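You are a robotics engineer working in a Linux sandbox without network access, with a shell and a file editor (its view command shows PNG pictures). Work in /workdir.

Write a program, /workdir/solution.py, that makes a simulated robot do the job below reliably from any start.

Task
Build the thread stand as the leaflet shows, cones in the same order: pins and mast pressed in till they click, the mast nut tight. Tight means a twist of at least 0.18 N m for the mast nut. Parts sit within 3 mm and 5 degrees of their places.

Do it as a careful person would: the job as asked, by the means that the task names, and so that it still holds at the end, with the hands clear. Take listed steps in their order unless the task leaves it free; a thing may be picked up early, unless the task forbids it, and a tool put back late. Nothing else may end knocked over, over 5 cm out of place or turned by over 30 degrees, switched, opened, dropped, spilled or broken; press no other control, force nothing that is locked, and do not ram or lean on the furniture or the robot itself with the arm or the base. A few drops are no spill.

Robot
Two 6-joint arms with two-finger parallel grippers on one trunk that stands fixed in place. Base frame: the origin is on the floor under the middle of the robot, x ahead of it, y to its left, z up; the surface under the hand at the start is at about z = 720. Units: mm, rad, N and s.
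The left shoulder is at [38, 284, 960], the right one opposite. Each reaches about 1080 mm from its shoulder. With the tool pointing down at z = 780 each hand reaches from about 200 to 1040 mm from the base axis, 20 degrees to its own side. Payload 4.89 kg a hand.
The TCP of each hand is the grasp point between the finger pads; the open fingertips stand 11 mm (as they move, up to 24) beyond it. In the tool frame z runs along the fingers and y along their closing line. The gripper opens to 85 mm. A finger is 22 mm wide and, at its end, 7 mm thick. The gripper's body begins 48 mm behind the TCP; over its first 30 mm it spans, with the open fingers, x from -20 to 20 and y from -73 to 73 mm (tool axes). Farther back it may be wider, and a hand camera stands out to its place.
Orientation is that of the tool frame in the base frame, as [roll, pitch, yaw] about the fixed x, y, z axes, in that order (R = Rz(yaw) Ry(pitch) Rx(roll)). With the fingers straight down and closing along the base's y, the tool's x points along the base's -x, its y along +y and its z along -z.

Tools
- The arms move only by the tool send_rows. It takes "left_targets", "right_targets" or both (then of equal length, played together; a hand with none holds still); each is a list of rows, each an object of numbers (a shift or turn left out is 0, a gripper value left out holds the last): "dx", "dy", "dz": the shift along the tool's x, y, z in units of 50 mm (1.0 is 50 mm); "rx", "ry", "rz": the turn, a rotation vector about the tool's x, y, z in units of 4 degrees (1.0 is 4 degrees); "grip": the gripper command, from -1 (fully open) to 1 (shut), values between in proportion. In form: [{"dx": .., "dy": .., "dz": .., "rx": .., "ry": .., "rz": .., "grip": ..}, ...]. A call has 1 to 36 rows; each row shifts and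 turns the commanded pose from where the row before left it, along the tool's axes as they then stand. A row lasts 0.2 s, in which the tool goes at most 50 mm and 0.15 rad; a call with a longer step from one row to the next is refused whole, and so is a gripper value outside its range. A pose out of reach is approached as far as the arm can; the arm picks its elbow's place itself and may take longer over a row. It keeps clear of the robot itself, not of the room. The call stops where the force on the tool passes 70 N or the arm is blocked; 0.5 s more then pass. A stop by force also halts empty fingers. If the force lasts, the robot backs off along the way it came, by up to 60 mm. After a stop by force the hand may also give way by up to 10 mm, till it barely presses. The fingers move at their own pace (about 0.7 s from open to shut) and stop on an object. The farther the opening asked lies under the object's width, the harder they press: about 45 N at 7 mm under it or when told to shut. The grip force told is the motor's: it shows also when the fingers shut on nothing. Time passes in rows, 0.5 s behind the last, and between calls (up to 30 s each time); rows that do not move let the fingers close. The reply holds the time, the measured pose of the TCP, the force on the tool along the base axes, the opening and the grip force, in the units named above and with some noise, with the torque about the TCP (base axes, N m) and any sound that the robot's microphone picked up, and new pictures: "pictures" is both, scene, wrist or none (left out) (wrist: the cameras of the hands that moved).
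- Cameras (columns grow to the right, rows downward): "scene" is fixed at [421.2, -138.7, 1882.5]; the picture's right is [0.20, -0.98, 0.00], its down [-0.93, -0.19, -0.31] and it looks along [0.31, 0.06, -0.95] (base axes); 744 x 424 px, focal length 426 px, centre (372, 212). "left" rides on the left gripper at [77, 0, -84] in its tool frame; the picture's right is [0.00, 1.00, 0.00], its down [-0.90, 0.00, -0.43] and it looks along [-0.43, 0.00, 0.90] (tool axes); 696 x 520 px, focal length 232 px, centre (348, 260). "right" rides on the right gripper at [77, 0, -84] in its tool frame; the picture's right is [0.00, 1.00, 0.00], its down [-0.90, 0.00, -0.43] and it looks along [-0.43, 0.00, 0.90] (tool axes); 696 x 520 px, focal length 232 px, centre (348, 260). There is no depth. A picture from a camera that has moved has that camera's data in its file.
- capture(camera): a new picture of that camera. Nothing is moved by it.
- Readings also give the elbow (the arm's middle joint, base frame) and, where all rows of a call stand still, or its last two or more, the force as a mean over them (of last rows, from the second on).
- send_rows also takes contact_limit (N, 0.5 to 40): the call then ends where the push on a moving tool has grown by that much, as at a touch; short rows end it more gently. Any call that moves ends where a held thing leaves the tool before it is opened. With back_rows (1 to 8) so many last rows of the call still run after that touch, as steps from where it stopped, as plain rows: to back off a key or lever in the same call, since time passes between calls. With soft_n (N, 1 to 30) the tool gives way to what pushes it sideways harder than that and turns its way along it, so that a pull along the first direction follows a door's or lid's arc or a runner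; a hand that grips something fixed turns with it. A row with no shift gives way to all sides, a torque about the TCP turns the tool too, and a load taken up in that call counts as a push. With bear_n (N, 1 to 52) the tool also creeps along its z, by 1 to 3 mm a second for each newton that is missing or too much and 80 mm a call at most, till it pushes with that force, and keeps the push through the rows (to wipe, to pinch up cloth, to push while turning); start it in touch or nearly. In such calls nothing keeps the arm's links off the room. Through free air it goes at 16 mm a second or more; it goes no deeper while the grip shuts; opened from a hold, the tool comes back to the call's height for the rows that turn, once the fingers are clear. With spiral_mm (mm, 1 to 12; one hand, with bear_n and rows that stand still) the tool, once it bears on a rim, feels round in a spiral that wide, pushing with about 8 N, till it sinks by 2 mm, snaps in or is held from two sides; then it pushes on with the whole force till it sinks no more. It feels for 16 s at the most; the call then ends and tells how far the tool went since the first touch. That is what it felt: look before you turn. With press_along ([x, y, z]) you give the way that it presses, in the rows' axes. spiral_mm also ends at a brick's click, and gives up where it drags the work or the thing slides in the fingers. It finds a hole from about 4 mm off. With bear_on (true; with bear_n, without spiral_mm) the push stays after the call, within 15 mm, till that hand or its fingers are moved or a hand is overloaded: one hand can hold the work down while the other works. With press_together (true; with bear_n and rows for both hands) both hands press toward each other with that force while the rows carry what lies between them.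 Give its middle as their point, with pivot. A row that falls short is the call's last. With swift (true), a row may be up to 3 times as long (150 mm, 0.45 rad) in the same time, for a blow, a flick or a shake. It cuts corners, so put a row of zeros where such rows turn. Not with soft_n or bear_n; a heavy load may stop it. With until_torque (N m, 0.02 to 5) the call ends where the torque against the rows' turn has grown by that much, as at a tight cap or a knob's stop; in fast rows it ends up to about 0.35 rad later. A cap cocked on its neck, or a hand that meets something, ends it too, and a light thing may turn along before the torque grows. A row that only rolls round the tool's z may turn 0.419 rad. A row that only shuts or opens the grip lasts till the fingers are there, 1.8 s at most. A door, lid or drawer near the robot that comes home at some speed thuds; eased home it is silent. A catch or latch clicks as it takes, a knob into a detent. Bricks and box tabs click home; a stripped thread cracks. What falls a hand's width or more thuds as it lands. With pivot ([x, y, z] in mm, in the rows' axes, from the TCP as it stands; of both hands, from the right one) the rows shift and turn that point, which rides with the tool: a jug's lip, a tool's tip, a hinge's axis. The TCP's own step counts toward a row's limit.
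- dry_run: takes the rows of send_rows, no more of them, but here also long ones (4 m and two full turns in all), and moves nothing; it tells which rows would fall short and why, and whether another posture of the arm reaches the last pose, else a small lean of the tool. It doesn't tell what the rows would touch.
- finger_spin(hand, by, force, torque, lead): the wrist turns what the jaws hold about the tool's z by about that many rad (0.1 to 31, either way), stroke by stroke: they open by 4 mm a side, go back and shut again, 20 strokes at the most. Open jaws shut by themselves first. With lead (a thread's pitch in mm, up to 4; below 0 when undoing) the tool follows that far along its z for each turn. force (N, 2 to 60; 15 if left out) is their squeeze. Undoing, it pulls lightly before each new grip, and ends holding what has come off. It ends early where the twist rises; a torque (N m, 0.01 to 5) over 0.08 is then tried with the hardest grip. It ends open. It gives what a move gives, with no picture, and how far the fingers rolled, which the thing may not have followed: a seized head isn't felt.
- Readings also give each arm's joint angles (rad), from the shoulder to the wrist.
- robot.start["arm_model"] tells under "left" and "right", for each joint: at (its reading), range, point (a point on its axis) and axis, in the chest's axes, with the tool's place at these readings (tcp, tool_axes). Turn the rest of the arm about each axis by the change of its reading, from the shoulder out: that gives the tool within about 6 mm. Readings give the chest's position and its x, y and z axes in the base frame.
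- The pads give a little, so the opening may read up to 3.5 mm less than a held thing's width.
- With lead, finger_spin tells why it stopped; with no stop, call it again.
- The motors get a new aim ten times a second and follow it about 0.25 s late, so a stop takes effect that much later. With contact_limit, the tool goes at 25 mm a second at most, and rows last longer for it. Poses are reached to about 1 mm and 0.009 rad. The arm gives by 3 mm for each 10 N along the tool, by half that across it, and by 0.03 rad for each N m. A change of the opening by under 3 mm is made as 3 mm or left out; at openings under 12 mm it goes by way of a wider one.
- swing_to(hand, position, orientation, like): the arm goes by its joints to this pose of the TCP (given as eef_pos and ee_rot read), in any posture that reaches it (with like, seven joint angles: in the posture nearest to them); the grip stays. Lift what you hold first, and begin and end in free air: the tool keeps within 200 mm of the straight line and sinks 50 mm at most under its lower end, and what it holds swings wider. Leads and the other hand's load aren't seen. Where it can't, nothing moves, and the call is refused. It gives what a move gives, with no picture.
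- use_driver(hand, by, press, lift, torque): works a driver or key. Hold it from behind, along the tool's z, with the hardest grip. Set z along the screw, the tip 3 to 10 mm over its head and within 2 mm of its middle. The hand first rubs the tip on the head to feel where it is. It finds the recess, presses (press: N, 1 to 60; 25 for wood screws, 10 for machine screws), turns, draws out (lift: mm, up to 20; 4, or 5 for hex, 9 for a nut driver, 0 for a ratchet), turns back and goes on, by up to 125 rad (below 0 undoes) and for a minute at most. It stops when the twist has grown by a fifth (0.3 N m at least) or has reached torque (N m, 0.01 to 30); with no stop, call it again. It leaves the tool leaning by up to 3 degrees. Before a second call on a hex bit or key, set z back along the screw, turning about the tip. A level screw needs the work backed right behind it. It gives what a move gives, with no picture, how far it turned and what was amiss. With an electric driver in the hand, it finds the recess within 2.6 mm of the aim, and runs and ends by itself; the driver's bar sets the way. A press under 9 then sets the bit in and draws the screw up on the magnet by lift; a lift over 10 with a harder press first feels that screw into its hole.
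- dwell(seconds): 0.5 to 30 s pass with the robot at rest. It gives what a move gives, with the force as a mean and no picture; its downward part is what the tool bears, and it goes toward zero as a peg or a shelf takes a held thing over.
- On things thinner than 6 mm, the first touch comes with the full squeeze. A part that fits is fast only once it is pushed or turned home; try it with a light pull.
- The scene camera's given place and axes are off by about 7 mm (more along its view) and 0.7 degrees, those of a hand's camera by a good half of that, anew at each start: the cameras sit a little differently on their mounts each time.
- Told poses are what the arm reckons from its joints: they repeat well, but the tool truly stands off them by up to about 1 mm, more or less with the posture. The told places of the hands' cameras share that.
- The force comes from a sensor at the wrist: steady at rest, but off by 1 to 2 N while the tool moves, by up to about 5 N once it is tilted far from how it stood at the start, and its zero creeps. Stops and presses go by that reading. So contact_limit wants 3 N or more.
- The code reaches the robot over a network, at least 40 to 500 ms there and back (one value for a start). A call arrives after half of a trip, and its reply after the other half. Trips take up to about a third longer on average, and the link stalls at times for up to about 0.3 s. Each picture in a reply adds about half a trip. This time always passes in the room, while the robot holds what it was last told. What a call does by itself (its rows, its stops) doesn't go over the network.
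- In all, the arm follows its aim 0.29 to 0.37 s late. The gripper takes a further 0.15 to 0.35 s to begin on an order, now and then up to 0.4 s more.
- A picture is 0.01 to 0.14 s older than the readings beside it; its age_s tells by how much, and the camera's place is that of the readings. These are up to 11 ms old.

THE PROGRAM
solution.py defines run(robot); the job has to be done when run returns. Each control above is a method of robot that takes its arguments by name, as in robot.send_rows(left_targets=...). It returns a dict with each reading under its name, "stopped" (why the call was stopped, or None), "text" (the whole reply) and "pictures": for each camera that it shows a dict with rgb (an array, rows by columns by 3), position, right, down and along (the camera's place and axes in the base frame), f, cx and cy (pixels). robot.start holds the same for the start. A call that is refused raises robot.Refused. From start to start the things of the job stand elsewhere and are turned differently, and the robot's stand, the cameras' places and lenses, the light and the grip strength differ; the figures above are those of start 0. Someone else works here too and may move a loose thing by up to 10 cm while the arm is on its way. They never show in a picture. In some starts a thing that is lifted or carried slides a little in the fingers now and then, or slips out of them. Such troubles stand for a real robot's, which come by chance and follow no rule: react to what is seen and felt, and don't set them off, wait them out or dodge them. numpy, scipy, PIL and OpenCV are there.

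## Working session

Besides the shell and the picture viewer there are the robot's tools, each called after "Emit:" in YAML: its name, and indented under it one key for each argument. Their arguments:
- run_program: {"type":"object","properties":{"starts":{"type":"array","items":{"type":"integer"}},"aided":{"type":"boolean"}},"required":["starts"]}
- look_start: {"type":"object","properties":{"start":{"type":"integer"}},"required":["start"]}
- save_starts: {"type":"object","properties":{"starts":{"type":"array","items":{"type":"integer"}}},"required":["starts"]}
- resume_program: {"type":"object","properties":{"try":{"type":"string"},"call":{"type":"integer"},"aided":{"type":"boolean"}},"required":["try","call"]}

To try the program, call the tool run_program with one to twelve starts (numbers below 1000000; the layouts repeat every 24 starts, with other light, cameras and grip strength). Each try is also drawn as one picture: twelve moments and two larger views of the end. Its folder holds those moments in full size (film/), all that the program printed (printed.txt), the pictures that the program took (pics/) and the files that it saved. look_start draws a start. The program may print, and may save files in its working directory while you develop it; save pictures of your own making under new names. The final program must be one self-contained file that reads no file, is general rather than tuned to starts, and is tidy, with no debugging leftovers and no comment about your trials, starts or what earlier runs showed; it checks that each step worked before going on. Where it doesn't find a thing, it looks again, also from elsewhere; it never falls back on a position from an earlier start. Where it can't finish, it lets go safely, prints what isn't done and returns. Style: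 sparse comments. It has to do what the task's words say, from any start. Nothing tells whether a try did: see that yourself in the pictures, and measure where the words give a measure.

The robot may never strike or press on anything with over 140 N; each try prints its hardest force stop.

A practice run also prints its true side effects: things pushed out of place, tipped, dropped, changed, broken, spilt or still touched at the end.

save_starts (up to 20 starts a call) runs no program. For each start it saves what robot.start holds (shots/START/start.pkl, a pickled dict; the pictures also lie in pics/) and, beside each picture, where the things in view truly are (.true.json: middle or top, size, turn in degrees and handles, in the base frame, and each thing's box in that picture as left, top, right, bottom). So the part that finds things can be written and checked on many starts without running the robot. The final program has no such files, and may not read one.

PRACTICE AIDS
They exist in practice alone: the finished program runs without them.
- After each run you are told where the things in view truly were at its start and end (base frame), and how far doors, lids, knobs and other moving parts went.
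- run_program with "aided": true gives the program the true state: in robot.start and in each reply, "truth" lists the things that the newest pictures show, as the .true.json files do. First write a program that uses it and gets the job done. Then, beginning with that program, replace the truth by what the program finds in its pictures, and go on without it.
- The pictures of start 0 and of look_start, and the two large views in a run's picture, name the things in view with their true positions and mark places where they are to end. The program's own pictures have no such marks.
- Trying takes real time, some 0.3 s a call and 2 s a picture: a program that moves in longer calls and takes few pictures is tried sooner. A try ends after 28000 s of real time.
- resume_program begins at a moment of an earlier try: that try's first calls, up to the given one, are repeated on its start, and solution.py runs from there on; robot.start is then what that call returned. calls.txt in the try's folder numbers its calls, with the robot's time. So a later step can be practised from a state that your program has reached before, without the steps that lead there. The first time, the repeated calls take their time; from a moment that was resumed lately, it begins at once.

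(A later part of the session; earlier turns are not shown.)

Emit:
run_program:
  starts: [49,50,51,52,53,57,61,64,66,67,68,71]
  aided: true

```text
start 49: the program ran to its end; ended at 1241 s after 738 calls; force stops 0; side effects: none; picture: runs/017_start49/film.png
truly, at the start (base frame, mm): felt pad middle [640.0, -314.0, 741.0], turned 3.0 degrees; cone holder middle [856.0, -80.0, 740.0], turned 82.0 degrees; brown thread cone middle [993.0, 23.0, 778.0], turned -106.0 degrees; felt pad middle [645.0, -404.0, 741.0], turned 3.0 degrees; cone holder middle [613.0, 263.0, 740.0], turned 14.0 degrees; blue thread cone middle [710.0, 228.0, 778.0], turned 104.0 degrees; felt pad middle [726.0, -310.0, 741.0], turned 3.0 degrees; cone holder middle [799.0, 166.0, 740.0], turned -150.0 degrees; yellow thread cone middle [861.0, 297.0, 778.0], turned 160.0 degrees; felt pad middle [730.0, -400.0, 741.0], turned 3.0 degrees; cone holder middle [884.0, 68.0, 740.0], turned 70.0 degrees; white thread cone middle [1027.0, 200.0, 778.0], turned -14.0 degrees; thread guide middle [641.0, -64.0, 743.0], turned -82.0 degrees; spool pin middle [895.0, -278.0, 771.0], turned -6.0 degrees; spool pin middle [891.0, -322.0, 771.0], turned -6.0 degrees; spool pin middle [886.0, -367.0, 771.0], turned -6.0 degrees
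truly, at the end (base frame, mm): felt pad middle [676.0, -281.0, 741.0], turned 99.0 degrees; brown thread cone middle [516.0, -181.0, 803.0], turned -48.0 degrees; felt pad middle [515.0, -182.0, 741.0], turned 131.0 degrees; blue thread cone middle [582.0, -224.0, 803.0], turned 151.0 degrees; yellow thread cone middle [676.0, -282.0, 803.0], turned -168.0 degrees; felt pad middle [582.0, -225.0, 741.0], turned 152.0 degrees; white thread cone middle [743.0, -324.0, 803.0], turned 15.0 degrees; thread guide middle [474.0, -236.0, 743.0], turned -30.0 degrees; mast middle [629.0, -253.0, 858.0], turned -32.0 degrees; mast nut middle [539.0, -372.0, 728.0], turned -14.0 degrees; guide rest middle [469.0, -247.0, 729.0], turned -27.0 degrees; stand base middle [629.0, -253.0, 742.0], turned -32.0 degrees; pad board middle [686.0, -445.0, 731.0], turned -110.0 degrees
Not finished: the hand met something on its way to the guide. Still to mount: guide, nut.

start 50: the program ran to its end; ended at 375 s after 207 calls; force stops 0; side effects: stand pin3 is still touched; picture: runs/017_start50/film.png
truly, at the start (base frame, mm): felt pad middle [706.0, -212.0, 741.0], turned 4.0 degrees; cone holder middle [627.0, 364.0, 740.0], turned -31.0 degrees; brown thread cone middle [1033.0, 125.0, 778.0], turned 158.0 degrees; felt pad middle [712.0, -301.0, 741.0], turned 4.0 degrees; cone holder middle [843.0, 317.0, 740.0], turned 119.0 degrees; blue thread cone middle [789.0, 478.0, 778.0], turned 82.0 degrees; felt pad middle [792.0, -206.0, 741.0], turned 4.0 degrees; cone holder middle [776.0, 348.0, 740.0], turned -7.0 degrees; yellow thread cone middle [1063.0, 410.0, 778.0], turned -124.0 degrees; felt pad middle [798.0, -295.0, 741.0], turned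 4.0 degrees; cone holder middle [528.0, 389.0, 740.0], turned -154.0 degrees; white thread cone middle [992.0, 250.0, 778.0], turned 49.0 degrees; thread guide middle [703.0, 156.0, 743.0], turned -93.0 degrees; spool pin middle [935.0, -214.0, 771.0], turned -4.0 degrees; spool pin middle [931.0, -259.0, 771.0], turned -4.0 degrees; spool pin middle [928.0, -304.0, 771.0], turned -4.0 degrees
truly, at the end (base frame, mm): felt pad middle [706.0, -212.0, 741.0], turned 4.0 degrees; cone holder middle [627.0, 364.0, 740.0], turned -31.0 degrees; brown thread cone middle [1033.0, 125.0, 778.0], turned 158.0 degrees; felt pad middle [712.0, -301.0, 741.0], turned 4.0 degrees; cone holder middle [843.0, 317.0, 740.0], turned 119.0 degrees; blue thread cone middle [789.0, 478.0, 778.0], turned 82.0 degrees; felt pad middle [792.0, -206.0, 741.0], turned 4.0 degrees; cone holder middle [776.0, 348.0, 740.0], turned -7.0 degrees; yellow thread cone middle [1063.0, 410.0, 778.0], turned -124.0 degrees; felt pad middle [798.0, -295.0, 741.0], turned 4.0 degrees; cone holder middle [528.0, 389.0, 740.0], turned -154.0 degrees; white thread cone middle [992.0, 250.0, 778.0], turned 49.0 degrees; thread guide middle [703.0, 156.0, 743.0], turned -93.0 degrees; spool pin middle [796.0, 125.0, 771.0], turned 55.0 degrees; spool pin middle [796.0, 15.0, 771.0], turned 16.0 degrees; spool pin middle [797.0, -65.0, 771.0], turned 87.0 degrees
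Not finished: the pin stuck 13 mm over its place. Still to mount: pin, pad, pad, pad, pad, holder, holder, holder, holder, cone, cone, cone, cone, mast, guide, nut.

start 51: the program ran to its end; ended at 611 s after 358 calls; force stops 0; side effects: stand holder0 is still touched; picture: runs/017_start51/film.png
truly, at the start (base frame, mm): felt pad middle [702.0, -354.0, 741.0], turned -14.0 degrees; cone holder middle [665.0, 258.0, 740.0], turned 109.0 degrees; brown thread cone middle [994.0, 20.0, 778.0], turned 61.0 degrees; felt pad middle [680.0, -441.0, 741.0], turned -14.0 degrees; cone holder middle [600.0, -52.0, 740.0], turned 123.0 degrees; blue thread cone middle [753.0, 454.0, 778.0], turned 43.0 degrees; felt pad middle [786.0, -375.0, 741.0], turned -14.0 degrees; cone holder middle [838.0, 156.0, 740.0], turned 165.0 degrees; yellow thread cone middle [910.0, 376.0, 778.0], turned 128.0 degrees; felt pad middle [763.0, -462.0, 741.0], turned -14.0 degrees; cone holder middle [780.0, 281.0, 740.0], turned -152.0 degrees; white thread cone middle [986.0, 268.0, 778.0], turned 168.0 degrees; thread guide middle [699.0, -54.0, 743.0], turned -90.0 degrees; spool pin middle [938.0, -285.0, 771.0], turned -3.0 degrees; spool pin middle [935.0, -330.0, 771.0], turned -3.0 degrees; spool pin middle [933.0, -375.0, 771.0], turned -3.0 degrees
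truly, at the end (base frame, mm): felt pad middle [797.0, -25.0, 741.0], turned 7.0 degrees; cone holder middle [802.0, 53.0, 813.0], turned 86.0 degrees; brown thread cone middle [994.0, 20.0, 778.0], turned 61.0 degrees; felt pad middle [798.0, -134.0, 741.0], turned 57.0 degrees; cone holder middle [797.0, -214.0, 765.0], turned 105.0 degrees; felt pad middle [798.0, -215.0, 741.0], turned -41.0 degrees; cone holder middle [838.0, 156.0, 740.0], turned 165.0 degrees; yellow thread cone middle [910.0, 376.0, 778.0], turned 128.0 degrees; felt pad middle [798.0, 55.0, 748.0], turned 26.0 degrees; cone holder middle [780.0, 281.0, 740.0], turned -152.0 degrees; white thread cone middle [986.0, 268.0, 778.0], turned 168.0 degrees; thread guide middle [699.0, -54.0, 743.0], turned -90.0 degrees; spool pin middle [800.0, 54.0, 771.0], turned 46.0 degrees; spool pin middle [831.0, 33.0, 743.0], turned 74.0 degrees; spool pin middle [797.0, -215.0, 771.0], turned 70.0 degrees; spool pin middle [797.0, -25.0, 771.0], turned 121.0 degrees
Not finished: the holder stuck 46 mm over its place. Still to mount: holder, holder, holder, cone, cone, cone, cone, mast, guide, nut.

start 52: the program ran to its end; ended at 912 s after 512 calls; force stops 0; side effects: stand nut is still touched; picture: runs/017_start52/film.png
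truly, at the start (base frame, mm): felt pad middle [738.0, -220.0, 741.0], turned -4.0 degrees; cone holder middle [789.0, 347.0, 740.0], turned -59.0 degrees; brown thread cone middle [743.0, 459.0, 778.0], turned -106.0 degrees; felt pad middle [733.0, -309.0, 741.0], turned -4.0 degrees; cone holder middle [871.0, 251.0, 740.0], turned -103.0 degrees; blue thread cone middle [957.0, 204.0, 778.0], turned 114.0 degrees; felt pad middle [824.0, -225.0, 741.0], turned -4.0 degrees; cone holder middle [945.0, 123.0, 740.0], turned 173.0 degrees; yellow thread cone middle [978.0, 449.0, 778.0], turned -18.0 degrees; felt pad middle [818.0, -315.0, 741.0], turned -4.0 degrees; cone holder middle [1064.0, 284.0, 740.0], turned -149.0 degrees; white thread cone middle [849.0, 511.0, 778.0], turned 92.0 degrees; thread guide middle [661.0, -13.0, 743.0], turned -82.0 degrees; spool pin middle [941.0, -247.0, 771.0], turned -8.0 degrees; spool pin middle [935.0, -292.0, 771.0], turned -8.0 degrees; spool pin middle [929.0, -336.0, 771.0], turned -8.0 degrees
truly, at the end (base frame, mm): felt pad middle [726.0, 16.0, 741.0], turned 7.0 degrees; brown thread cone middle [699.0, 91.0, 803.0], turned -109.0 degrees; felt pad middle [699.0, 92.0, 741.0], turned 67.0 degrees; blue thread cone middle [726.0, 15.0, 803.0], turned 134.0 degrees; felt pad middle [760.0, -89.0, 741.0], turned 15.0 degrees; yellow thread cone middle [760.0, -88.0, 803.0], turned -20.0 degrees; felt pad middle [786.0, -165.0, 741.0], turned 77.0 degrees; cone holder middle [727.0, 16.0, 765.0], turned 174.0 degrees; white thread cone middle [785.0, -165.0, 803.0], turned 55.0 degrees; thread guide middle [793.0, 19.0, 736.0], turned -83.0 degrees; spool pin middle [726.0, 16.0, 772.0], turned 69.0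 degrees; mast middle [743.0, -36.0, 857.0], turned -72.0 degrees; mast nut middle [793.0, 21.0, 994.0], turned -30.0 degrees; stand base middle [743.0, -36.0, 742.0], turned -72.0 degrees; guide rest middle [653.0, -17.0, 729.0], turned -77.0 degrees; pad board middle [781.0, -296.0, 731.0], turned -90.0 degrees
Not finished: the base is not where it was. Still to mount: nut.

start 53: the program ran to its end; ended at 976 s after 473 calls; force stops 0; side effects: none; picture: runs/017_start53/film.png
truly, at the start (base frame, mm): felt pad middle [704.0, -211.0, 741.0], turned -9.0 degrees; cone holder middle [960.0, 284.0, 740.0], turned -46.0 degrees; brown thread cone middle [985.0, 165.0, 778.0], turned 154.0 degrees; felt pad middle [690.0, -300.0, 741.0], turned -9.0 degrees; cone holder middle [889.0, 282.0, 740.0], turned 173.0 degrees; blue thread cone middle [894.0, 173.0, 778.0], turned -170.0 degrees; felt pad middle [789.0, -224.0, 741.0], turned -9.0 degrees; cone holder middle [929.0, 64.0, 740.0], turned -136.0 degrees; yellow thread cone middle [804.0, 442.0, 778.0], turned -49.0 degrees; felt pad middle [775.0, -313.0, 741.0], turned -9.0 degrees; cone holder middle [556.0, 223.0, 740.0], turned -120.0 degrees; white thread cone middle [688.0, 278.0, 778.0], turned -173.0 degrees; thread guide middle [677.0, -6.0, 743.0], turned -78.0 degrees; spool pin middle [918.0, -259.0, 771.0], turned 2.0 degrees; spool pin middle [919.0, -304.0, 771.0], turned 2.0 degrees; spool pin middle [921.0, -349.0, 771.0], turned 2.0 degrees
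truly, at the end (base frame, mm): felt pad middle [797.0, 76.0, 741.0], turned -15.0 degrees; brown thread cone middle [796.0, 156.0, 803.0], turned 161.0 degrees; felt pad middle [797.0, 154.0, 741.0], turned 42.0 degrees; blue thread cone middle [797.0, 75.0, 803.0], turned -178.0 degrees; felt pad middle [798.0, -34.0, 741.0], turned 3.0 degrees; yellow thread cone middle [797.0, -33.0, 803.0], turned -82.0 degrees; felt pad middle [798.0, -114.0, 741.0], turned 52.0 degrees; white thread cone middle [796.0, -113.0, 803.0], turned 152.0 degrees; thread guide middle [797.0, 20.0, 958.0], turned -90.0 degrees; mast middle [797.0, 20.0, 857.0], turned -90.0 degrees; mast nut middle [797.0, 20.0, 971.0], turned 34.0 degrees

start 57: the program ran to its end; ended at 1051 s after 562 calls; force stops 0; side effects: none; picture: runs/017_start57/film.png
truly, at the start (base frame, mm): felt pad middle [600.0, -201.0, 741.0], turned -13.0 degrees; cone holder middle [528.0, 339.0, 740.0], turned 90.0 degrees; brown thread cone middle [971.0, 130.0, 778.0], turned -28.0 degrees; felt pad middle [579.0, -289.0, 741.0], turned -13.0 degrees; cone holder middle [850.0, 478.0, 740.0], turned -135.0 degrees; blue thread cone middle [855.0, 178.0, 778.0], turned 86.0 degrees; felt pad middle [684.0, -221.0, 741.0], turned -13.0 degrees; cone holder middle [1046.0, 477.0, 740.0], turned -2.0 degrees; yellow thread cone middle [1069.0, 164.0, 778.0], turned -153.0 degrees; felt pad middle [663.0, -309.0, 741.0], turned -13.0 degrees; cone holder middle [920.0, 330.0, 740.0], turned -176.0 degrees; white thread cone middle [774.0, 359.0, 778.0], turned -36.0 degrees; thread guide middle [605.0, 40.0, 743.0], turned -87.0 degrees; spool pin middle [870.0, -196.0, 771.0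], turned 3.0 degrees; spool pin middle [872.0, -241.0, 771.0], turned 3.0 degrees; spool pin middle [874.0, -286.0, 771.0], turned 3.0 degrees
truly, at the end (base frame, mm): felt pad middle [747.0, 125.0, 741.0], turned 17.0 degrees; brown thread cone middle [746.0, 204.0, 803.0], turned -28.0 degrees; felt pad middle [747.0, -65.0, 741.0], turned 18.0 degrees; blue thread cone middle [746.0, 124.0, 803.0], turned 83.0 degrees; felt pad middle [747.0, 15.0, 741.0], turned 12.0 degrees; yellow thread cone middle [746.0, 14.0, 803.0], turned -157.0 degrees; felt pad middle [747.0, 204.0, 741.0], turned 41.0 degrees; white thread cone middle [747.0, -64.0, 803.0], turned -67.0 degrees; thread guide middle [747.0, 70.0, 958.0], turned -90.0 degrees; spool pin middle [580.0, -442.0, 725.0], turned 100.0 degrees; mast middle [747.0, 70.0, 857.0], turned -90.0 degrees; mast nut middle [747.0, 70.0, 971.0], turned -81.0 degrees

start 61: the program ran to its end; ended at 1122 s after 617 calls; force stops 0; side effects: none; picture: runs/017_start61/film.png
truly, at the start (base frame, mm): felt pad middle [753.0, -421.0, 741.0], turned -3.0 degrees; cone holder middle [912.0, 242.0, 740.0], turned 101.0 degrees; brown thread cone middle [951.0, 159.0, 778.0], turned -119.0 degrees; felt pad middle [749.0, -511.0, 741.0], turned -3.0 degrees; cone holder middle [790.0, 164.0, 740.0], turned 93.0 degrees; blue thread cone middle [1070.0, -42.0, 778.0], turned 51.0 degrees; felt pad middle [839.0, -425.0, 741.0], turned -3.0 degrees; cone holder middle [932.0, -173.0, 740.0], turned -59.0 degrees; yellow thread cone middle [980.0, 356.0, 778.0], turned -126.0 degrees; felt pad middle [835.0, -515.0, 741.0], turned -3.0 degrees; cone holder middle [867.0, 324.0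, 740.0], turned -134.0 degrees; white thread cone middle [945.0, 23.0, 778.0], turned 60.0 degrees; thread guide middle [690.0, -56.0, 743.0], turned -90.0 degrees; spool pin middle [943.0, -329.0, 771.0], turned -1.0 degrees; spool pin middle [942.0, -374.0, 771.0], turned -1.0 degrees; spool pin middle [941.0, -419.0, 771.0], turned -1.0 degrees
truly, at the end (base frame, mm): felt pad middle [797.0, 5.0, 741.0], turned 57.0 degrees; brown thread cone middle [799.0, 5.0, 803.0], turned 144.0 degrees; felt pad middle [797.0, -264.0, 741.0], turned 44.0 degrees; blue thread cone middle [1070.0, -42.0, 778.0], turned 51.0 degrees; felt pad middle [797.0, -183.0, 741.0], turned 65.0 degrees; yellow thread cone middle [796.0, -183.0, 803.0], turned -174.0 degrees; felt pad middle [796.0, -76.0, 741.0], turned 106.0 degrees; cone holder middle [797.0, -74.0, 765.0], turned 149.0 degrees; white thread cone middle [799.0, -265.0, 803.0], turned 35.0 degrees; thread guide middle [797.0, -130.0, 958.0], turned -90.0 degrees; spool pin middle [946.0, -132.0, 725.0], turned -55.0 degrees; spool pin middle [797.0, -75.0, 771.0], turned 123.0 degrees; mast middle [797.0, -130.0, 857.0], turned -90.0 degrees; mast nut middle [797.0, -130.0, 971.0], turned -146.0 degrees

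start 64: the program ran to its end; ended at 841 s after 470 calls; force stops 0; side effects: stand holder2 is still touched; picture: runs/017_start64/film.png
truly, at the start (base frame, mm): felt pad middle [726.0, -324.0, 741.0], turned -3.0 degrees; cone holder middle [615.0, 166.0, 740.0], turned -111.0 degrees; brown thread cone middle [979.0, 471.0, 778.0], turned 98.0 degrees; felt pad middle [721.0, -414.0, 741.0], turned -3.0 degrees; cone holder middle [689.0, 228.0, 740.0], turned 154.0 degrees; blue thread cone middle [620.0, 327.0, 778.0], turned 89.0 degrees; felt pad middle [812.0, -329.0, 741.0], turned -3.0 degrees; cone holder middle [893.0, 50.0, 740.0], turned 104.0 degrees; yellow thread cone middle [1074.0, 274.0, 778.0], turned 113.0 degrees; felt pad middle [807.0, -418.0, 741.0], turned -3.0 degrees; cone holder middle [980.0, -59.0, 740.0], turned 144.0 degrees; white thread cone middle [865.0, 289.0, 778.0], turned -90.0 degrees; thread guide middle [667.0, -27.0, 743.0], turned -65.0 degrees; spool pin middle [925.0, -291.0, 771.0], turned 0.0 degrees; spool pin middle [925.0, -336.0, 771.0], turned 0.0 degrees; spool pin middle [925.0, -381.0, 771.0], turned 0.0 degrees
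truly, at the end (base frame, mm): felt pad middle [798.0, 56.0, 741.0], turned 40.0 degrees; cone holder middle [797.0, -215.0, 765.0], turned -144.0 degrees; brown thread cone middle [979.0, 471.0, 778.0], turned 98.0 degrees; felt pad middle [798.0, -215.0, 741.0], turned 36.0 degrees; cone holder middle [798.0, 55.0, 765.0], turned 132.0 degrees; blue thread cone middle [620.0, 327.0, 778.0], turned 89.0 degrees; felt pad middle [798.0, -131.0, 741.0], turned 53.0 degrees; cone holder middle [797.0, -23.0, 775.0], turned 46.0 degrees; yellow thread cone middle [1074.0, 274.0, 778.0], turned 113.0 degrees; felt pad middle [798.0, -25.0, 749.0], turned 84.0 degrees; cone holder middle [980.0, -59.0, 740.0], turned 144.0 degrees; white thread cone middle [865.0, 289.0, 778.0], turned -90.0 degrees; thread guide middle [667.0, -27.0, 743.0], turned -65.0 degrees; spool pin middle [797.0, 8.0, 743.0], turned 42.0 degrees; spool pin middle [798.0, 55.0, 771.0], turned 76.0 degrees; spool pin middle [797.0, -215.0, 771.0], turned 73.0 degrees
Not finished: the holder stuck 8 mm over its place. Still to mount: holder, holder, cone, cone, cone, cone, mast, guide, nut.

start 66: the program ran to its end; ended at 1175 s after 574 calls; force stops 0; side effects: none; picture: runs/017_start66/film.png
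truly, at the start (base frame, mm): felt pad middle [722.0, -161.0, 741.0], turned 0.0 degrees; cone holder middle [632.0, -27.0, 740.0], turned 70.0 degrees; brown thread cone middle [1009.0, 168.0, 778.0], turned 84.0 degrees; felt pad middle [722.0, -251.0, 741.0], turned 0.0 degrees; cone holder middle [746.0, 317.0, 740.0], turned -109.0 degrees; blue thread cone middle [912.0, 529.0, 778.0], turned -176.0 degrees; felt pad middle [808.0, -161.0, 741.0], turned 0.0 degrees; cone holder middle [947.0, 43.0, 740.0], turned -85.0 degrees; yellow thread cone middle [1064.0, 429.0, 778.0], turned 125.0 degrees; felt pad middle [808.0, -251.0, 741.0], turned 0.0 degrees; cone holder middle [976.0, 319.0, 740.0], turned 140.0 degrees; white thread cone middle [573.0, 334.0, 778.0], turned 53.0 degrees; thread guide middle [707.0, 55.0, 743.0], turned -91.0 degrees; spool pin middle [936.0, -172.0, 771.0], turned 1.0 degrees; spool pin middle [937.0, -217.0, 771.0], turned 1.0 degrees; spool pin middle [938.0, -262.0, 771.0], turned 1.0 degrees
truly, at the end (base frame, mm): felt pad middle [798.0, -66.0, 741.0], turned 5.0 degrees; brown thread cone middle [795.0, 204.0, 796.0], turned 83.0 degrees; felt pad middle [797.0, 124.0, 741.0], turned 23.0 degrees; blue thread cone middle [797.0, 124.0, 803.0], turned 155.0 degrees; felt pad middle [642.0, 432.0, 723.0], turned 42.0 degrees; yellow thread cone middle [798.0, 15.0, 803.0], turned 108.0 degrees; felt pad middle [797.0, 14.0, 741.0], turned 4.0 degrees; white thread cone middle [798.0, -65.0, 803.0], turned 24.0 degrees; thread guide middle [797.0, 68.0, 958.0], turned -90.0 degrees; mast middle [797.0, 69.0, 857.0], turned -90.0 degrees; mast nut middle [797.0, 69.0, 971.0], turned -30.0 degrees

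start 67: the program ran to its end; ended at 979 s after 606 calls; force stops 0; side effects: none; picture: runs/017_start67/film.png
truly, at the start (base frame, mm): felt pad middle [693.0, -345.0, 741.0], turned 13.0 degrees; cone holder middle [951.0, -76.0, 740.0], turned -96.0 degrees; brown thread cone middle [1067.0, 115.0, 778.0], turned -169.0 degrees; felt pad middle [713.0, -433.0, 741.0], turned 13.0 degrees; cone holder middle [776.0, 200.0, 740.0], turned -84.0 degrees; blue thread cone middle [649.0, 241.0, 778.0], turned -45.0 degrees; felt pad middle [777.0, -326.0, 741.0], turned 13.0 degrees; cone holder middle [932.0, 322.0, 740.0], turned 166.0 degrees; yellow thread cone middle [865.0, 94.0, 778.0], turned 102.0 degrees; felt pad middle [797.0, -414.0, 741.0], turned 13.0 degrees; cone holder middle [632.0, 352.0, 740.0], turned 105.0 degrees; white thread cone middle [970.0, 34.0, 778.0], turned -175.0 degrees; thread guide middle [660.0, 29.0, 743.0], turned -92.0 degrees; spool pin middle [898.0, -192.0, 771.0], turned -1.0 degrees; spool pin middle [897.0, -237.0, 771.0], turned -1.0 degrees; spool pin middle [896.0, -282.0, 771.0], turned -1.0 degrees
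truly, at the end (base frame, mm): felt pad middle [720.0, -151.0, 743.0], turned 63.0 degrees; brown thread cone middle [1067.0, 115.0, 778.0], turned -169.0 degrees; felt pad middle [675.0, 32.0, 746.0], turned 88.0 degrees; cone holder middle [675.0, 32.0, 769.0], turned -80.0 degrees; blue thread cone middle [694.0, -46.0, 806.0], turned -47.0 degrees; felt pad middle [739.0, -230.0, 742.0], turned 81.0 degrees; yellow thread cone middle [720.0, -153.0, 805.0], turned 96.0 degrees; felt pad middle [694.0, -44.0, 745.0], turned 105.0 degrees; white thread cone middle [739.0, -230.0, 804.0], turned 179.0 degrees; thread guide middle [600.0, 6.0, 737.0], turned -76.0 degrees; spool pin middle [676.0, 32.0, 775.0], turned -16.0 degrees; mast middle [708.0, -100.0, 859.0], turned -76.0 degrees; mast nut middle [540.0, -336.0, 728.0], turned -34.0 degrees; stand base middle [707.0, -98.0, 744.0], turned -76.0 degrees; guide rest middle [634.0, 16.0, 729.0], turned -89.0 degrees
Not finished: the guide is not where it was. Still to mount: guide, nut.

start 68: the program ran to its end; ended at 1016 s after 623 calls; force stops 0; side effects: stand guide is still touched; picture: runs/017_start68/film.png
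truly, at the start (base frame, mm): felt pad middle [736.0, -227.0, 741.0], turned -4.0 degrees; cone holder middle [638.0, 329.0, 740.0], turned 66.0 degrees; brown thread cone middle [799.0, 329.0, 778.0], turned -146.0 degrees; felt pad middle [729.0, -317.0, 741.0], turned -4.0 degrees; cone holder middle [921.0, 433.0, 740.0], turned -41.0 degrees; blue thread cone middle [948.0, 525.0, 778.0], turned -160.0 degrees; felt pad middle [822.0, -234.0, 741.0], turned -4.0 degrees; cone holder middle [717.0, 254.0, 740.0], turned -166.0 degrees; yellow thread cone middle [1012.0, 254.0, 778.0], turned 50.0 degrees; felt pad middle [815.0, -323.0, 741.0], turned -4.0 degrees; cone holder middle [796.0, 456.0, 740.0], turned -111.0 degrees; white thread cone middle [615.0, 237.0, 778.0], turned 60.0 degrees; thread guide middle [706.0, 56.0, 743.0], turned -86.0 degrees; spool pin middle [919.0, -223.0, 771.0], turned 1.0 degrees; spool pin middle [920.0, -268.0, 771.0], turned 1.0 degrees; spool pin middle [921.0, -312.0, 771.0], turned 1.0 degrees
truly, at the end (base frame, mm): felt pad middle [760.0, 49.0, 741.0], turned -2.0 degrees; cone holder middle [761.0, 49.0, 765.0], turned -27.0 degrees; brown thread cone middle [746.0, 127.0, 803.0], turned -149.0 degrees; felt pad middle [747.0, 128.0, 741.0], turned 57.0 degrees; blue thread cone middle [1030.0, 81.0, 744.0], turned -98.0 degrees; felt pad middle [777.0, -59.0, 741.0], turned 5.0 degrees; yellow thread cone middle [776.0, -60.0, 803.0], turned 48.0 degrees; felt pad middle [790.0, -139.0, 741.0], turned 68.0 degrees; white thread cone middle [790.0, -138.0, 803.0], turned 39.0 degrees; thread guide middle [837.0, 19.0, 994.0], turned -90.0 degrees; spool pin middle [761.0, 49.0, 771.0], turned 89.0 degrees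; mast middle [768.0, -6.0, 858.0], turned -81.0 degrees; mast nut middle [559.0, 2.0, 728.0], turned 14.0 degrees; stand base middle [768.0, -5.0, 742.0], turned -81.0 degrees; guide rest middle [694.0, 53.0, 729.0], turned -80.0 degrees; pad board middle [776.0, -276.0, 731.0], turned -94.0 degrees
Not finished: the base is not where it was. Still to mount: guide, nut.

start 71: the program crashed; ended at 627 s after 434 calls; force stops 0; side effects: stand mast is still touched; picture: runs/017_start71/film.png
truly, at the start (base frame, mm): felt pad middle [720.0, -326.0, 741.0], turned 6.0 degrees; cone holder middle [661.0, -47.0, 740.0], turned 17.0 degrees; brown thread cone middle [969.0, 274.0, 778.0], turned -102.0 degrees; felt pad middle [729.0, -416.0, 741.0], turned 6.0 degrees; cone holder middle [628.0, 328.0, 740.0], turned -50.0 degrees; blue thread cone middle [695.0, 231.0, 778.0], turned -72.0 degrees; felt pad middle [806.0, -318.0, 741.0], turned 6.0 degrees; cone holder middle [1041.0, 75.0, 740.0], turned -162.0 degrees; yellow thread cone middle [923.0, 439.0, 778.0], turned -111.0 degrees; felt pad middle [815.0, -407.0, 741.0], turned 6.0 degrees; cone holder middle [833.0, 209.0, 740.0], turned 155.0 degrees; white thread cone middle [853.0, 345.0, 778.0], turned -34.0 degrees; thread guide middle [757.0, 2.0, 743.0], turned -93.0 degrees; spool pin middle [980.0, -290.0, 771.0], turned -3.0 degrees; spool pin middle [977.0, -335.0, 771.0], turned -3.0 degrees; spool pin middle [975.0, -380.0, 771.0], turned -3.0 degrees
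truly, at the end (base frame, mm): felt pad middle [832.0, -171.0, 742.0], turned 65.0 degrees; brown thread cone middle [833.0, 99.0, 804.0], turned -103.0 degrees; felt pad middle [833.0, -91.0, 742.0], turned 79.0 degrees; blue thread cone middle [834.0, 19.0, 804.0], turned -83.0 degrees; felt pad middle [832.0, 99.0, 742.0], turned 60.0 degrees; yellow thread cone middle [833.0, -91.0, 804.0], turned -146.0 degrees; felt pad middle [833.0, 18.0, 742.0], turned 12.0 degrees; white thread cone middle [832.0, -171.0, 804.0], turned -67.0 degrees; thread guide middle [757.0, 2.0, 743.0], turned -93.0 degrees; mast middle [835.0, -36.0, 858.0], turned -90.0 degrees; mast nut middle [864.0, -561.0, 728.0], turned 20.0 degrees; stand base middle [832.0, -36.0, 743.0], turned -90.0 degrees; guide rest middle [757.0, 2.0, 729.0], turned -93.0 degrees; pad board middle [768.0, -367.0, 731.0], turned -85.0 degrees; pin block middle [974.0, -383.0, 740.0], turned -93.0 degrees; leaflet middle [1140.0, -298.0, 853.0], turned -87.0 degrees
Traceback (most recent call last):
  File "solution.py", line 1318, in run
    job.build()
    ~~~~~~~~~^^
  File "solution.py", line 1308, in build
    self.persist(self.next_part)
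    ~~~~~~~~~~~~^^^^^^^^^^^^^^^^
  File "solution.py", line 1288, in persist
    return step(*arguments)
  File "solution.py", line 1279, in next_part
    return self.set_aside(parts[0], next(s for s in seats if s.colour == parts[0].colour))
           ~~~~~~~~~~~~~~^^^^^^^^^^^^^^^^^^^^^^^^^^^^^^^^^^^^^^^^^^^^^^^^^^^^^^^^^^^^^^^^^
  File "solution.py", line 1217, in set_aside
    note("aside", part, spot.p, cost)  #DEV
                        ^^^^^^
AttributeError: 'NoneType' object has no attribute 'p'
```

```bash
cd /workdir; for s in 49 50 51 52 53 57 61 64 66 67 68 71; do echo "== $s"; grep -E "LOST|TROUBLE|changed|SKIP|stop |aside|drag" runs/017_start$s/notes.txt | cut -c1-250; done
```

```text
== 49
412 t656 TROUBLE the guide is not where it was
468 t759 TROUBLE the hand met something on its way to the guide
523 t852 TROUBLE the hand met something on its way to the guide
578 t945 TROUBLE the hand met something on its way to the guide
633 t1048 TROUBLE the hand met something on its way to the guide
688 t1149 TROUBLE the hand met something on its way to the guide
== 50
52 t84 aside nut [557.1 -20.  719.8] 0.01
151 t259 TROUBLE the pin stuck 21 mm over its place
160 t286 TROUBLE the pin stuck 19 mm over its place
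171 t303 TROUBLE the pin stuck 16 mm over its place
183 t333 TROUBLE the pin stuck 14 mm over its place
191 t343 TROUBLE the pin stuck 14 mm over its place
204 t374 TROUBLE the pin stuck 13 mm over its place
== 51
84 t134 stop stopped in row 15 (right hand): the held thing left the tool; the commanded pose is now the measured one [795.1  53.8 942.1] [ 0.2 -0.7  0.4]
84 t134 LOST pin [795.4  54.2 869.7] [795.1  53.8 942.1   0.4   0. ] 0.00 33.00 1.0]] heard: thud stopped in row 15 (right hand): the held thing left the tool; the commanded pose is now the measured one
86 t134 TROUBLE the pin slipped out of the fingers
176 t291 SKIP pin
303 t475 TROUBLE the holder stuck 9 mm over its place
313 t503 TROUBLE the holder stuck 8 mm over its place
324 t531 TROUBLE the holder stuck 30 mm over its place
337 t561 TROUBLE the holder stuck 29 mm over its place
347 t586 TROUBLE the holder stuck 70 mm over its place
355 t611 TROUBLE the holder stuck 46 mm over its place
== 52
420 t758 TROUBLE the hand met something on its way to the guide
461 t837 TROUBLE the base is not where it was
464 t841 TROUBLE the base is not where it was
467 t845 TROUBLE the base is not where it was
494 t891 TROUBLE the base is not where it was
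497 t895 TROUBLE the base is not where it was
500 t898 TROUBLE the base is not where it was
503 t902 TROUBLE the base is not where it was
506 t906 TROUBLE the base is not where it was
509 t909 TROUBLE the base is not where it was
== 53
433 t744 TROUBLE the base is not where it was
== 57
52 t80 aside nut [485.4 -30.  719.8] 4.06
77 t144 LOST pin [ 875.3 -287.1  770.7] [ 875.1 -286.7  842.5   -1.1   -0. ] 10.00 12.20 .0001, 1.0]]
79 t144 TROUBLE the pin slipped out of the fingers
116 t215 TROUBLE the fingers did not close on the pin
226 t399 SKIP pin
== 61
107 t186 stop stopped in row 4 (right hand): the held thing left the tool; the commanded pose is now the measured one [793.6   3.7 843.6] [-0.1 -1.1  1.1]
107 t186 LOST pin [794.1   4.  771.2] [793.6   3.7 843.6   0.3  -0. ] 0.00 31.00 1.0]] heard: thud stopped in row 4 (right hand): the held thing left the tool; the commanded pose is now the measured one
109 t186 TROUBLE the pin slipped out of the fingers
197 t337 SKIP pin
250 t408 TROUBLE the fingers did not close on the pad
498 t773 SKIP cone
508 t785 stop stopped in row 1 (right hand): the held thing left the tool; the commanded pose is now the measured one [ 927.8 -514.2  945.6] [-1.3 -1.  -0.5]
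508 t785 LOST mast [ 938.5 -514.4  770. ] [ 927.8 -514.2  945.6   -0.     0.8] 4.80 0.10 .0001, 1.0]] stopped in row 1 (right hand): the held thing left the tool; the commanded pose is now the measured one
510 t785 TROUBLE the mast slipped out of the fingers
== 64
130 t234 stop stopped in row 14 (right hand): the held thing left the tool; the commanded pose is now the measured one [798.1 -23.  944.6] [-0.2  0.1 -0.9]
130 t234 LOST pin [797.6 -22.9 871.9] [798.1 -23.  944.6   1.1  -0. ] 0.00 35.30 0001, 0.0001, 1.0]] heard: thud stopped in row 14 (right hand): the held thing left the tool; the commanded pose is now the measured one
132 t234 TROUBLE the pin slipped out of the fingers
201 t371 TROUBLE the pin stuck 12 mm over its place
215 t388 SKIP pin
225 t403 stop stopped in row 1 (right hand): the held thing left the tool; the commanded pose is now the measured one [ 727.1 -324.3  774.8] [ 0.4 -0.3 -0.4]
225 t403 LOST pad [ 726.2 -324.8  757.2] [ 727.1 -324.3  774.8    0.6    0. ] 48.70 0.50 topped in row 1 (right hand): the held thing left the tool; the commanded pose is now the measured one
227 t403 TROUBLE the pad slipped out of the fingers
419 t730 TROUBLE the holder stuck 9 mm over its place
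428 t756 TROUBLE the holder stuck 70 mm over its place
437 t783 TROUBLE the holder stuck 45 mm over its place
447 t810 TROUBLE the holder stuck 70 mm over its place
458 t826 TROUBLE the holder stuck 9 mm over its place
467 t840 TROUBLE the holder stuck 8 mm over its place
== 66
52 t90 aside nut [537.7  10.  720.6] 0.01
235 t392 TROUBLE the fingers did not close on the pad
273 t463 LOST pad [ 808.9 -164.   757.7] [ 806.9 -161.4  777.9   -0.9    0.3] 48.10 3.60 1.0]]
275 t463 TROUBLE the pad slipped out of the fingers
321 t546 SKIP pad
399 t696 TROUBLE the holder stuck 70 mm over its place
== 67
392 t620 SKIP cone
415 t661 TROUBLE the guide is not where it was
448 t713 TROUBLE the guide is not where it was
480 t770 TROUBLE the guide is not where it was
512 t827 TROUBLE the guide is not where it was
544 t881 TROUBLE the guide is not where it was
576 t931 TROUBLE the guide is not where it was
== 68
52 t84 aside nut [ 625.2 -250.   720.2] 3.28
63 t120 stop stopped in row 5 (right hand): the held thing left the tool; the commanded pose is now the measured one [918.8 -46.7 909.5] [0.6 1.9 0.5]
63 t120 LOST nut [919.8 -37.5 882. ] [918.8 -46.7 909.5  -1.7  -0.7] 14.00 0.10 eard: thud stopped in row 5 (right hand): the held thing left the tool; the commanded pose is now the measured one
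65 t120 TROUBLE the nut slipped out of the fingers
92 t159 aside nut [555.2   0.  720.2] 1.59
103 t191 stop stopped in row 6 (right hand): the held thing left the tool; the commanded pose is now the measured one [ 929.  -129.5  927.2] [ 0.6  1.  -0.7]
103 t191 LOST nut [ 931.3 -126.   897.7] [ 929.  -129.5  927.2    1.     0.4] 14.00 0.10 1.0]] heard: thud stopped in row 6 (right hand): the held thing left the tool; the commanded pose is now the measured one
105 t191 TROUBLE the nut slipped out of the fingers
132 t228 aside nut [555.3   0.  720.2] 2.97
380 t619 TROUBLE the holder stuck 71 mm over its place
467 t764 stop stopped in row 15 (left hand): the held thing left the tool; the commanded pose is now the measured one [ 825.3  165.  1045.5] [1.4 1.1 0.4]
467 t764 LOST blue cone [827.7 165.4 918.8] [ 825.3  165.  1045.5   -0.1    0.2] 16.40 0.00 .0002, 1.0]] heard: thud stopped in row 15 (left hand): the held thing left the tool; the commanded pose is now the measured one
469 t764 TROUBLE the blue cone slipped out of the fingers
536 t881 SKIP cone
567 t938 TROUBLE the mast did not click
608 t1003 TROUBLE the base is not where it was
611 t1006 TROUBLE the base is not where it was
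614 t1009 TROUBLE the base is not where it was
617 t1012 TROUBLE the base is not where it was
620 t1015 TROUBLE the base is not where it was
== 71
52 t74 drag [-16  -8   0] 0.13
```

View /workdir/runs/017_start49/film.png

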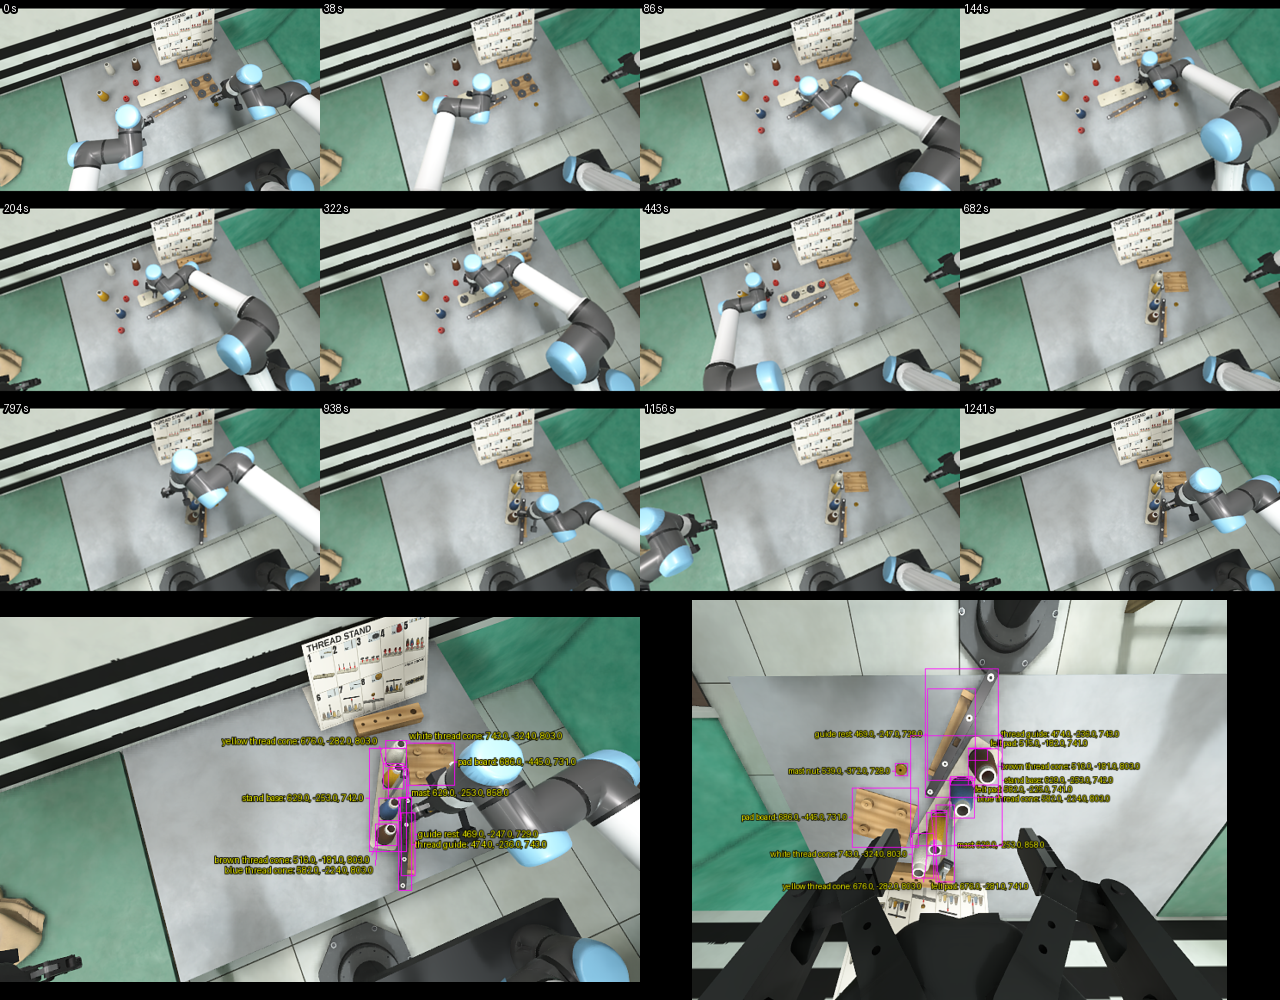

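```bash
cd /workdir && awk '$1>=370 && $1<470' runs/017_start49/notes.txt | cut -c1-260
```

```text
370 t590 locate brown cone [-0.1 -0.4  0. ] 0.00 0.98
372 t591 locate brown cone [-0.   0.1  0. ] 0.00 0.98
375 t597 grasp brown cone left [983.8  23.7 846.8  -0.2   0.7] [-0.1 -0.   0. ] 29.20 40.00 [0.9 0.3 1.4]
379 t602 locate base [ 0.2 -0.8  0. ] 0.43 0.89
381 t604 locate base [-0.   0.2  0. ] 0.01 0.97
381 t604 load brown cone [ 0.4 -0.   0. ] 0.99 [-1.1  0.   2.4] 0.21 0.89 29.20
385 t612 lower [-0.3 -0.1 -0.1] [0.6 0.5 1.3] 0
388 t614 verify brown cone [ 0.1 -0.3  0. ] 0.98
388 t614 ==== mast 3.18 right 0
391 t621 locate rack [-0.3 -2.3  0. ] -0.11 0.86
393 t623 locate rack [-0.3  0.4  0. ] -0.13 0.80
396 t630 grasp mast right [ 863.3 -461.9  901.    -0.1    0.8] [ 0.3 -0.3  0. ] 18.00 39.50 [ 0.8 -2.3  1.1]
400 t636 locate base [0.1 1.6 0. ] 0.89 0.50
402 t638 locate base [-0.9 -0.4  0. ] -1.06 0.62
402 t638 load mast [-0.5 -0.  -0. ] 1.00 [-2.1  0.  -1.2] 5.00 0.98 18.00
405 t643 lower [ 0.  -0.2  0.8] [ 0.5 -2.7  1.3] 0
406 t646 push [734.7 -79.9 913. ] [ 2.2 -2.3 -1.3] True
409 t648 verify mast [ 1.  -0.3  0. ] 0.87
409 t648 ==== guide 0.69 right 0
412 t656 locate guide [-1.1  2.1  0. ] 2.73 0.22
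412 t656 TROUBLE the guide is not where it was
440 t700 stock [('base', array([746., -80.])), ('rack', array([ 886., -372.])), ('leaflet', array([ 947., -353.])), ('pin', array([ 746., -215.])), ('pin', array([746.,  55.])), ('pin', array([746., -25.])), ('pin', array([ 746., -135.])), ('pad', array([746.,
460 t741 stock [('base', array([746., -80.])), ('rack', array([ 886., -372.])), ('leaflet', array([ 947., -353.])), ('pin', array([ 746., -215.])), ('pin', array([746.,  55.])), ('pin', array([746., -25.])), ('pin', array([ 746., -135.])), ('pad', array([746.,
460 t741 ==== guide 0.19 right 0
463 t752 locate guide [-1.2  0.4  0. ] -0.14 1.00
465 t754 locate guide [-0.2  0.1  0. ] 0.01 0.92
468 t759 TROUBLE the hand met something on its way to the guide
```

```bash
cd /workdir && cat t9.py; cat > t11.py <<'EOF'
import sys,glob,dev,numpy as np
from scipy.spatial.transform import Rotation
np.set_printoptions(suppress=True,precision=1,linewidth=200)
L=dev.log(glob.glob(f'/workdir/runs/{sys.argv[1]}')[0]); lo,hi=int(sys.argv[2]),int(sys.argv[3])
for i in range(lo,hi+1):
    name,kw,rep=L[i]
    if name=='capture':
        tr=[(t['name'],np.array(t['centre']),t.get('tilt')) for t in rep.get('truth',[]) if any(w in t['name'] for w in sys.argv[4:])]
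        print(i,'capture',kw['camera'],tr); continue
    side='left' if 'left_targets' in kw or kw.get('hand')=='left' else 'right'
    rows=kw.get(side+'_targets',[]); R=Rotation.from_euler('xyz',rep[side+'_ee_rot']).as_matrix()
    print(i,name,side,len(rows),{k:v for k,v in kw.items() if 'targets' not in k and k!='press_along'},np.array(rep[side+'_eef_pos']),'yaw %.2f tilt %.2f'%(np.arctan2(-R[0,1],R[1,1]),np.arctan2(-R[2,0],-R[2,2])),'F',np.array(rep[side+'_ft_force']),'w',rep[side+'_grip_width'],rep[side+'_gripper_force'],(rep['stopped'] or '')[20:80],[l for l in rep['text'].split('\n') if 'heard' in l])
EOF
python t11.py 017_start49 396 413 base mast; python t11.py 017_start67 400 416 base mast;  python t11.py 017_start52 410 422 base mast
```

```text
from core import *
import sys
L=dev.log(sys.argv[1]); lo,hi=int(sys.argv[2]),int(sys.argv[3]); side=sys.argv[4] if len(sys.argv)>4 else 'right'
a=Arm(FakeRobot(L[0][2]),side); p,R=a.p.copy(),a.R.copy(); J=np.array(L[0][2][side+'_joint angles'])
for i,(n,kw,rep) in enumerate(L[1:],1):
    if n=='capture': continue
    if side+'_targets' not in kw and kw.get('hand')!=side: continue
    p0=p.copy()
    for r in kw.get(side+'_targets',[]):
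        p=p+R@np.array([r.get(k,0) for k in('dx','dy','dz')])*50; R=R@Rotation.from_rotvec([r.get(k,0)*4 for k in('rx','ry','rz')],degrees=True).as_matrix()
    m0=a.p.copy(); a.read(rep); A=spin(a.bearing(a.p)); J1=np.array(rep[side+'_joint angles'])
    if lo<=i<=hi: print(i,'cmd',((p-p0)@A).round(1),'moved',((a.p-m0)@A).round(1),'err',((a.p-p)@A).round(1),'rot',(Rotation.from_matrix(a.R@R.T).as_rotvec()@A*1000).round(),'F',(a.force@A).round(1),'w',a.width,'STOP' if rep['stopped'] else '', 'snap'*('snap' in rep['text']))
    if rep['stopped']: p,R=a.p.copy(),a.R.copy()
396 send_rows right 1 {} [ 863.6 -462.2  901. ] yaw -0.11 tilt 0.79 F [ 0.8 -2.3  1.1] w 18.0 39.5  []
397 capture right []
398 send_rows right 1 {} [ 863.2 -462.2  945.4] yaw -0.11 tilt 0.79 F [ 0.5 -2.4 -0.9] w 18.0 39.7  []
399 send_rows right 21 {} [ 736.7  -81.8 1043.5] yaw 0.00 tilt 0.79 F [ 0.  -2.1 -1.3] w 18.0 40.3  []
400 capture right []
401 send_rows right 4 {} [737.1 -81.3 952.4] yaw 0.00 tilt 0.79 F [ 0.6 -2.6  0.7] w 18.0 39.7  []
402 capture right []
403 send_rows right 1 {} [736.8 -79.8 944.5] yaw 0.00 tilt 0.79 F [ 0.8 -2.4 -0.6] w 18.0 39.2  []
404 send_rows right 1 {} [734.3 -79.8 944.9] yaw 0.00 tilt 0.79 F [ 1.3 -2.6 -0.4] w 18.0 39.6  []
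405 send_rows right 1 {'contact_limit': 5} [734.7 -80.  914.3] yaw 0.00 tilt 0.79 F [ 0.5 -2.7  1.3] w 18.0 39.4 ght hand): the force on the tool changed by as much as was a []
406 send_rows right 8 {'contact_limit': 20} [734.7 -79.9 913. ] yaw -0.00 tilt 0.80 F [ 2.2 -2.3 -1.3] w 18.0 40.1 ght hand): the force on the tool changed by as much as was a ['heard: snap']
407 send_rows right 1 {} [734.8 -80.6 913.2] yaw 0.00 tilt 0.79 F [ 1.3 -2.6  1. ] w 29.9 0.1  []
408 send_rows right 1 {} [734.7 -80.8 943.3] yaw 0.00 tilt 0.79 F [ 1.  -2.8  0.7] w 29.9 0.1  []
409 capture right []
410 send_rows right 25 {} [640.8 -64.2 896.1] yaw 1.71 tilt 0.01 F [-0.2 -1.2  0.3] w 29.9 0.1  []
411 send_rows right 1 {} [640.7 -64.6 896.1] yaw 1.71 tilt 0.01 F [ 0.2 -0.7  0.1] w 42.2 0.0  []
412 capture right []
413 send_rows right 14 {} [ 481.  -601.9 1088.5] yaw -0.00 tilt -0.01 F [-0.7  0.6  0.5] w 42.2 0.1  ['heard: pop']
400 send_rows right 1 {} [ 882.3 -380.3  900.2] yaw -0.02 tilt 0.78 F [ 1.5  0.1 -1.4] w 18.1 43.9  []
401 capture right []
402 send_rows right 1 {} [ 883.  -380.7  945.9] yaw -0.02 tilt 0.78 F [ 1.1  0.4 -2.4] w 18.1 44.0  []
403 send_rows right 20 {} [ 736.9  -80.6 1044. ] yaw -0.01 tilt 0.78 F [ 0.7  0.3 -1.8] w 18.1 44.2  []
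404 capture right []
405 send_rows right 4 {} [736.3 -80.1 950.8] yaw -0.01 tilt 0.78 F [ 0.3  0.  -1.8] w 18.1 43.7  []
406 capture right []
407 send_rows right 1 {} [735.6 -82.7 943.8] yaw 0.01 tilt 0.78 F [ 0.6  0.9 -2.1] w 18.1 43.7  []
408 send_rows right 1 {'contact_limit': 5} [735.6 -82.1 913.6] yaw 0.01 tilt 0.78 F [1.1 1.5 0.7] w 18.1 43.7 ght hand): the force on the tool changed by as much as was a []
409 send_rows right 8 {'contact_limit': 20} [734.6 -80.3 912.3] yaw 0.01 tilt 0.79 F [-2.1  2.9 -1.3] w 18.1 43.2 ght hand): the force on the tool changed by as much as was a ['heard: snap']
410 send_rows right 1 {} [735.7 -82.3 912.3] yaw 0.01 tilt 0.78 F [ 0.6  0.1 -0.8] w 30.0 0.0  []
411 send_rows right 1 {} [735.6 -82.3 941.7] yaw 0.01 tilt 0.78 F [ 0.2  0.4 -1. ] w 30.0 0.0  []
412 capture right []
413 send_rows right 24 {} [661.2  26.7 895. ] yaw 1.53 tilt -0.01 F [ 0.5  1.  -0.1] w 30.0 0.1  []
414 send_rows right 1 {} [660.9  26.5 894.9] yaw 1.53 tilt -0.00 F [0.2 1.  0.1] w 42.0 0.0  []
415 capture right []
416 send_rows right 16 {} [ 479.6 -599.5 1092.9] yaw -0.01 tilt -0.01 F [ 0.3  0.5 -0.1] w 42.0 0.0  []
410 send_rows right 1 {} [784.9  20.2 913.2] yaw 0.00 tilt 0.79 F [-0.2  2.   0.7] w 30.0 0.1  []
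411 send_rows right 1 {} [785.7  21.1 942. ] yaw 0.00 tilt 0.79 F [0.1 1.8 0.7] w 30.0 0.0  []
412 capture right []
413 send_rows right 19 {} [ 485.1 -600.  1094.4] yaw 0.01 tilt -0.02 F [ 0.1 -0.1 -0.2] w 30.0 0.1  []
414 send_rows left 15 {} [661.4 -12.  892.4] yaw -1.43 tilt 0.00 F [ 1.2 -0.7  0.1] w 42.0 0.0  []
415 capture left []
416 send_rows left 3 {} [661.  -12.7 826.1] yaw -1.43 tilt 0.00 F [ 0.3 -0.2  0.6] w 42.0 0.1  []
417 capture left []
418 send_rows left 1 {} [659.6 -13.8 818.4] yaw -1.43 tilt -0.00 F [-1.3 -0.6 14.3] w 42.5 1.6  []
419 send_rows left 2 {'contact_limit': 6} [659.8 -13.8 817. ] yaw -1.43 tilt -0.00 F [ 0.8 -0.9 -0.3] w 42.0 0.0 ft hand): the force on the tool changed by as much as was as []
420 send_rows left 1 {} [658.2 -14.  825.8] yaw -1.43 tilt -0.00 F [ 1.9 -0.9  0.4] w 42.0 0.1  []
421 send_rows left 14 {} [ 639.8  429.5 1059.1] yaw -0.00 tilt -0.00 F [1.3 0.  0.7] w 42.0 0.1  []
422 send_rows left 1 {} [ 640.1  429.4 1059.2] yaw -0.00 tilt -0.00 F [ 1.  -0.4  0.5] w 85.2 0.1  []
```

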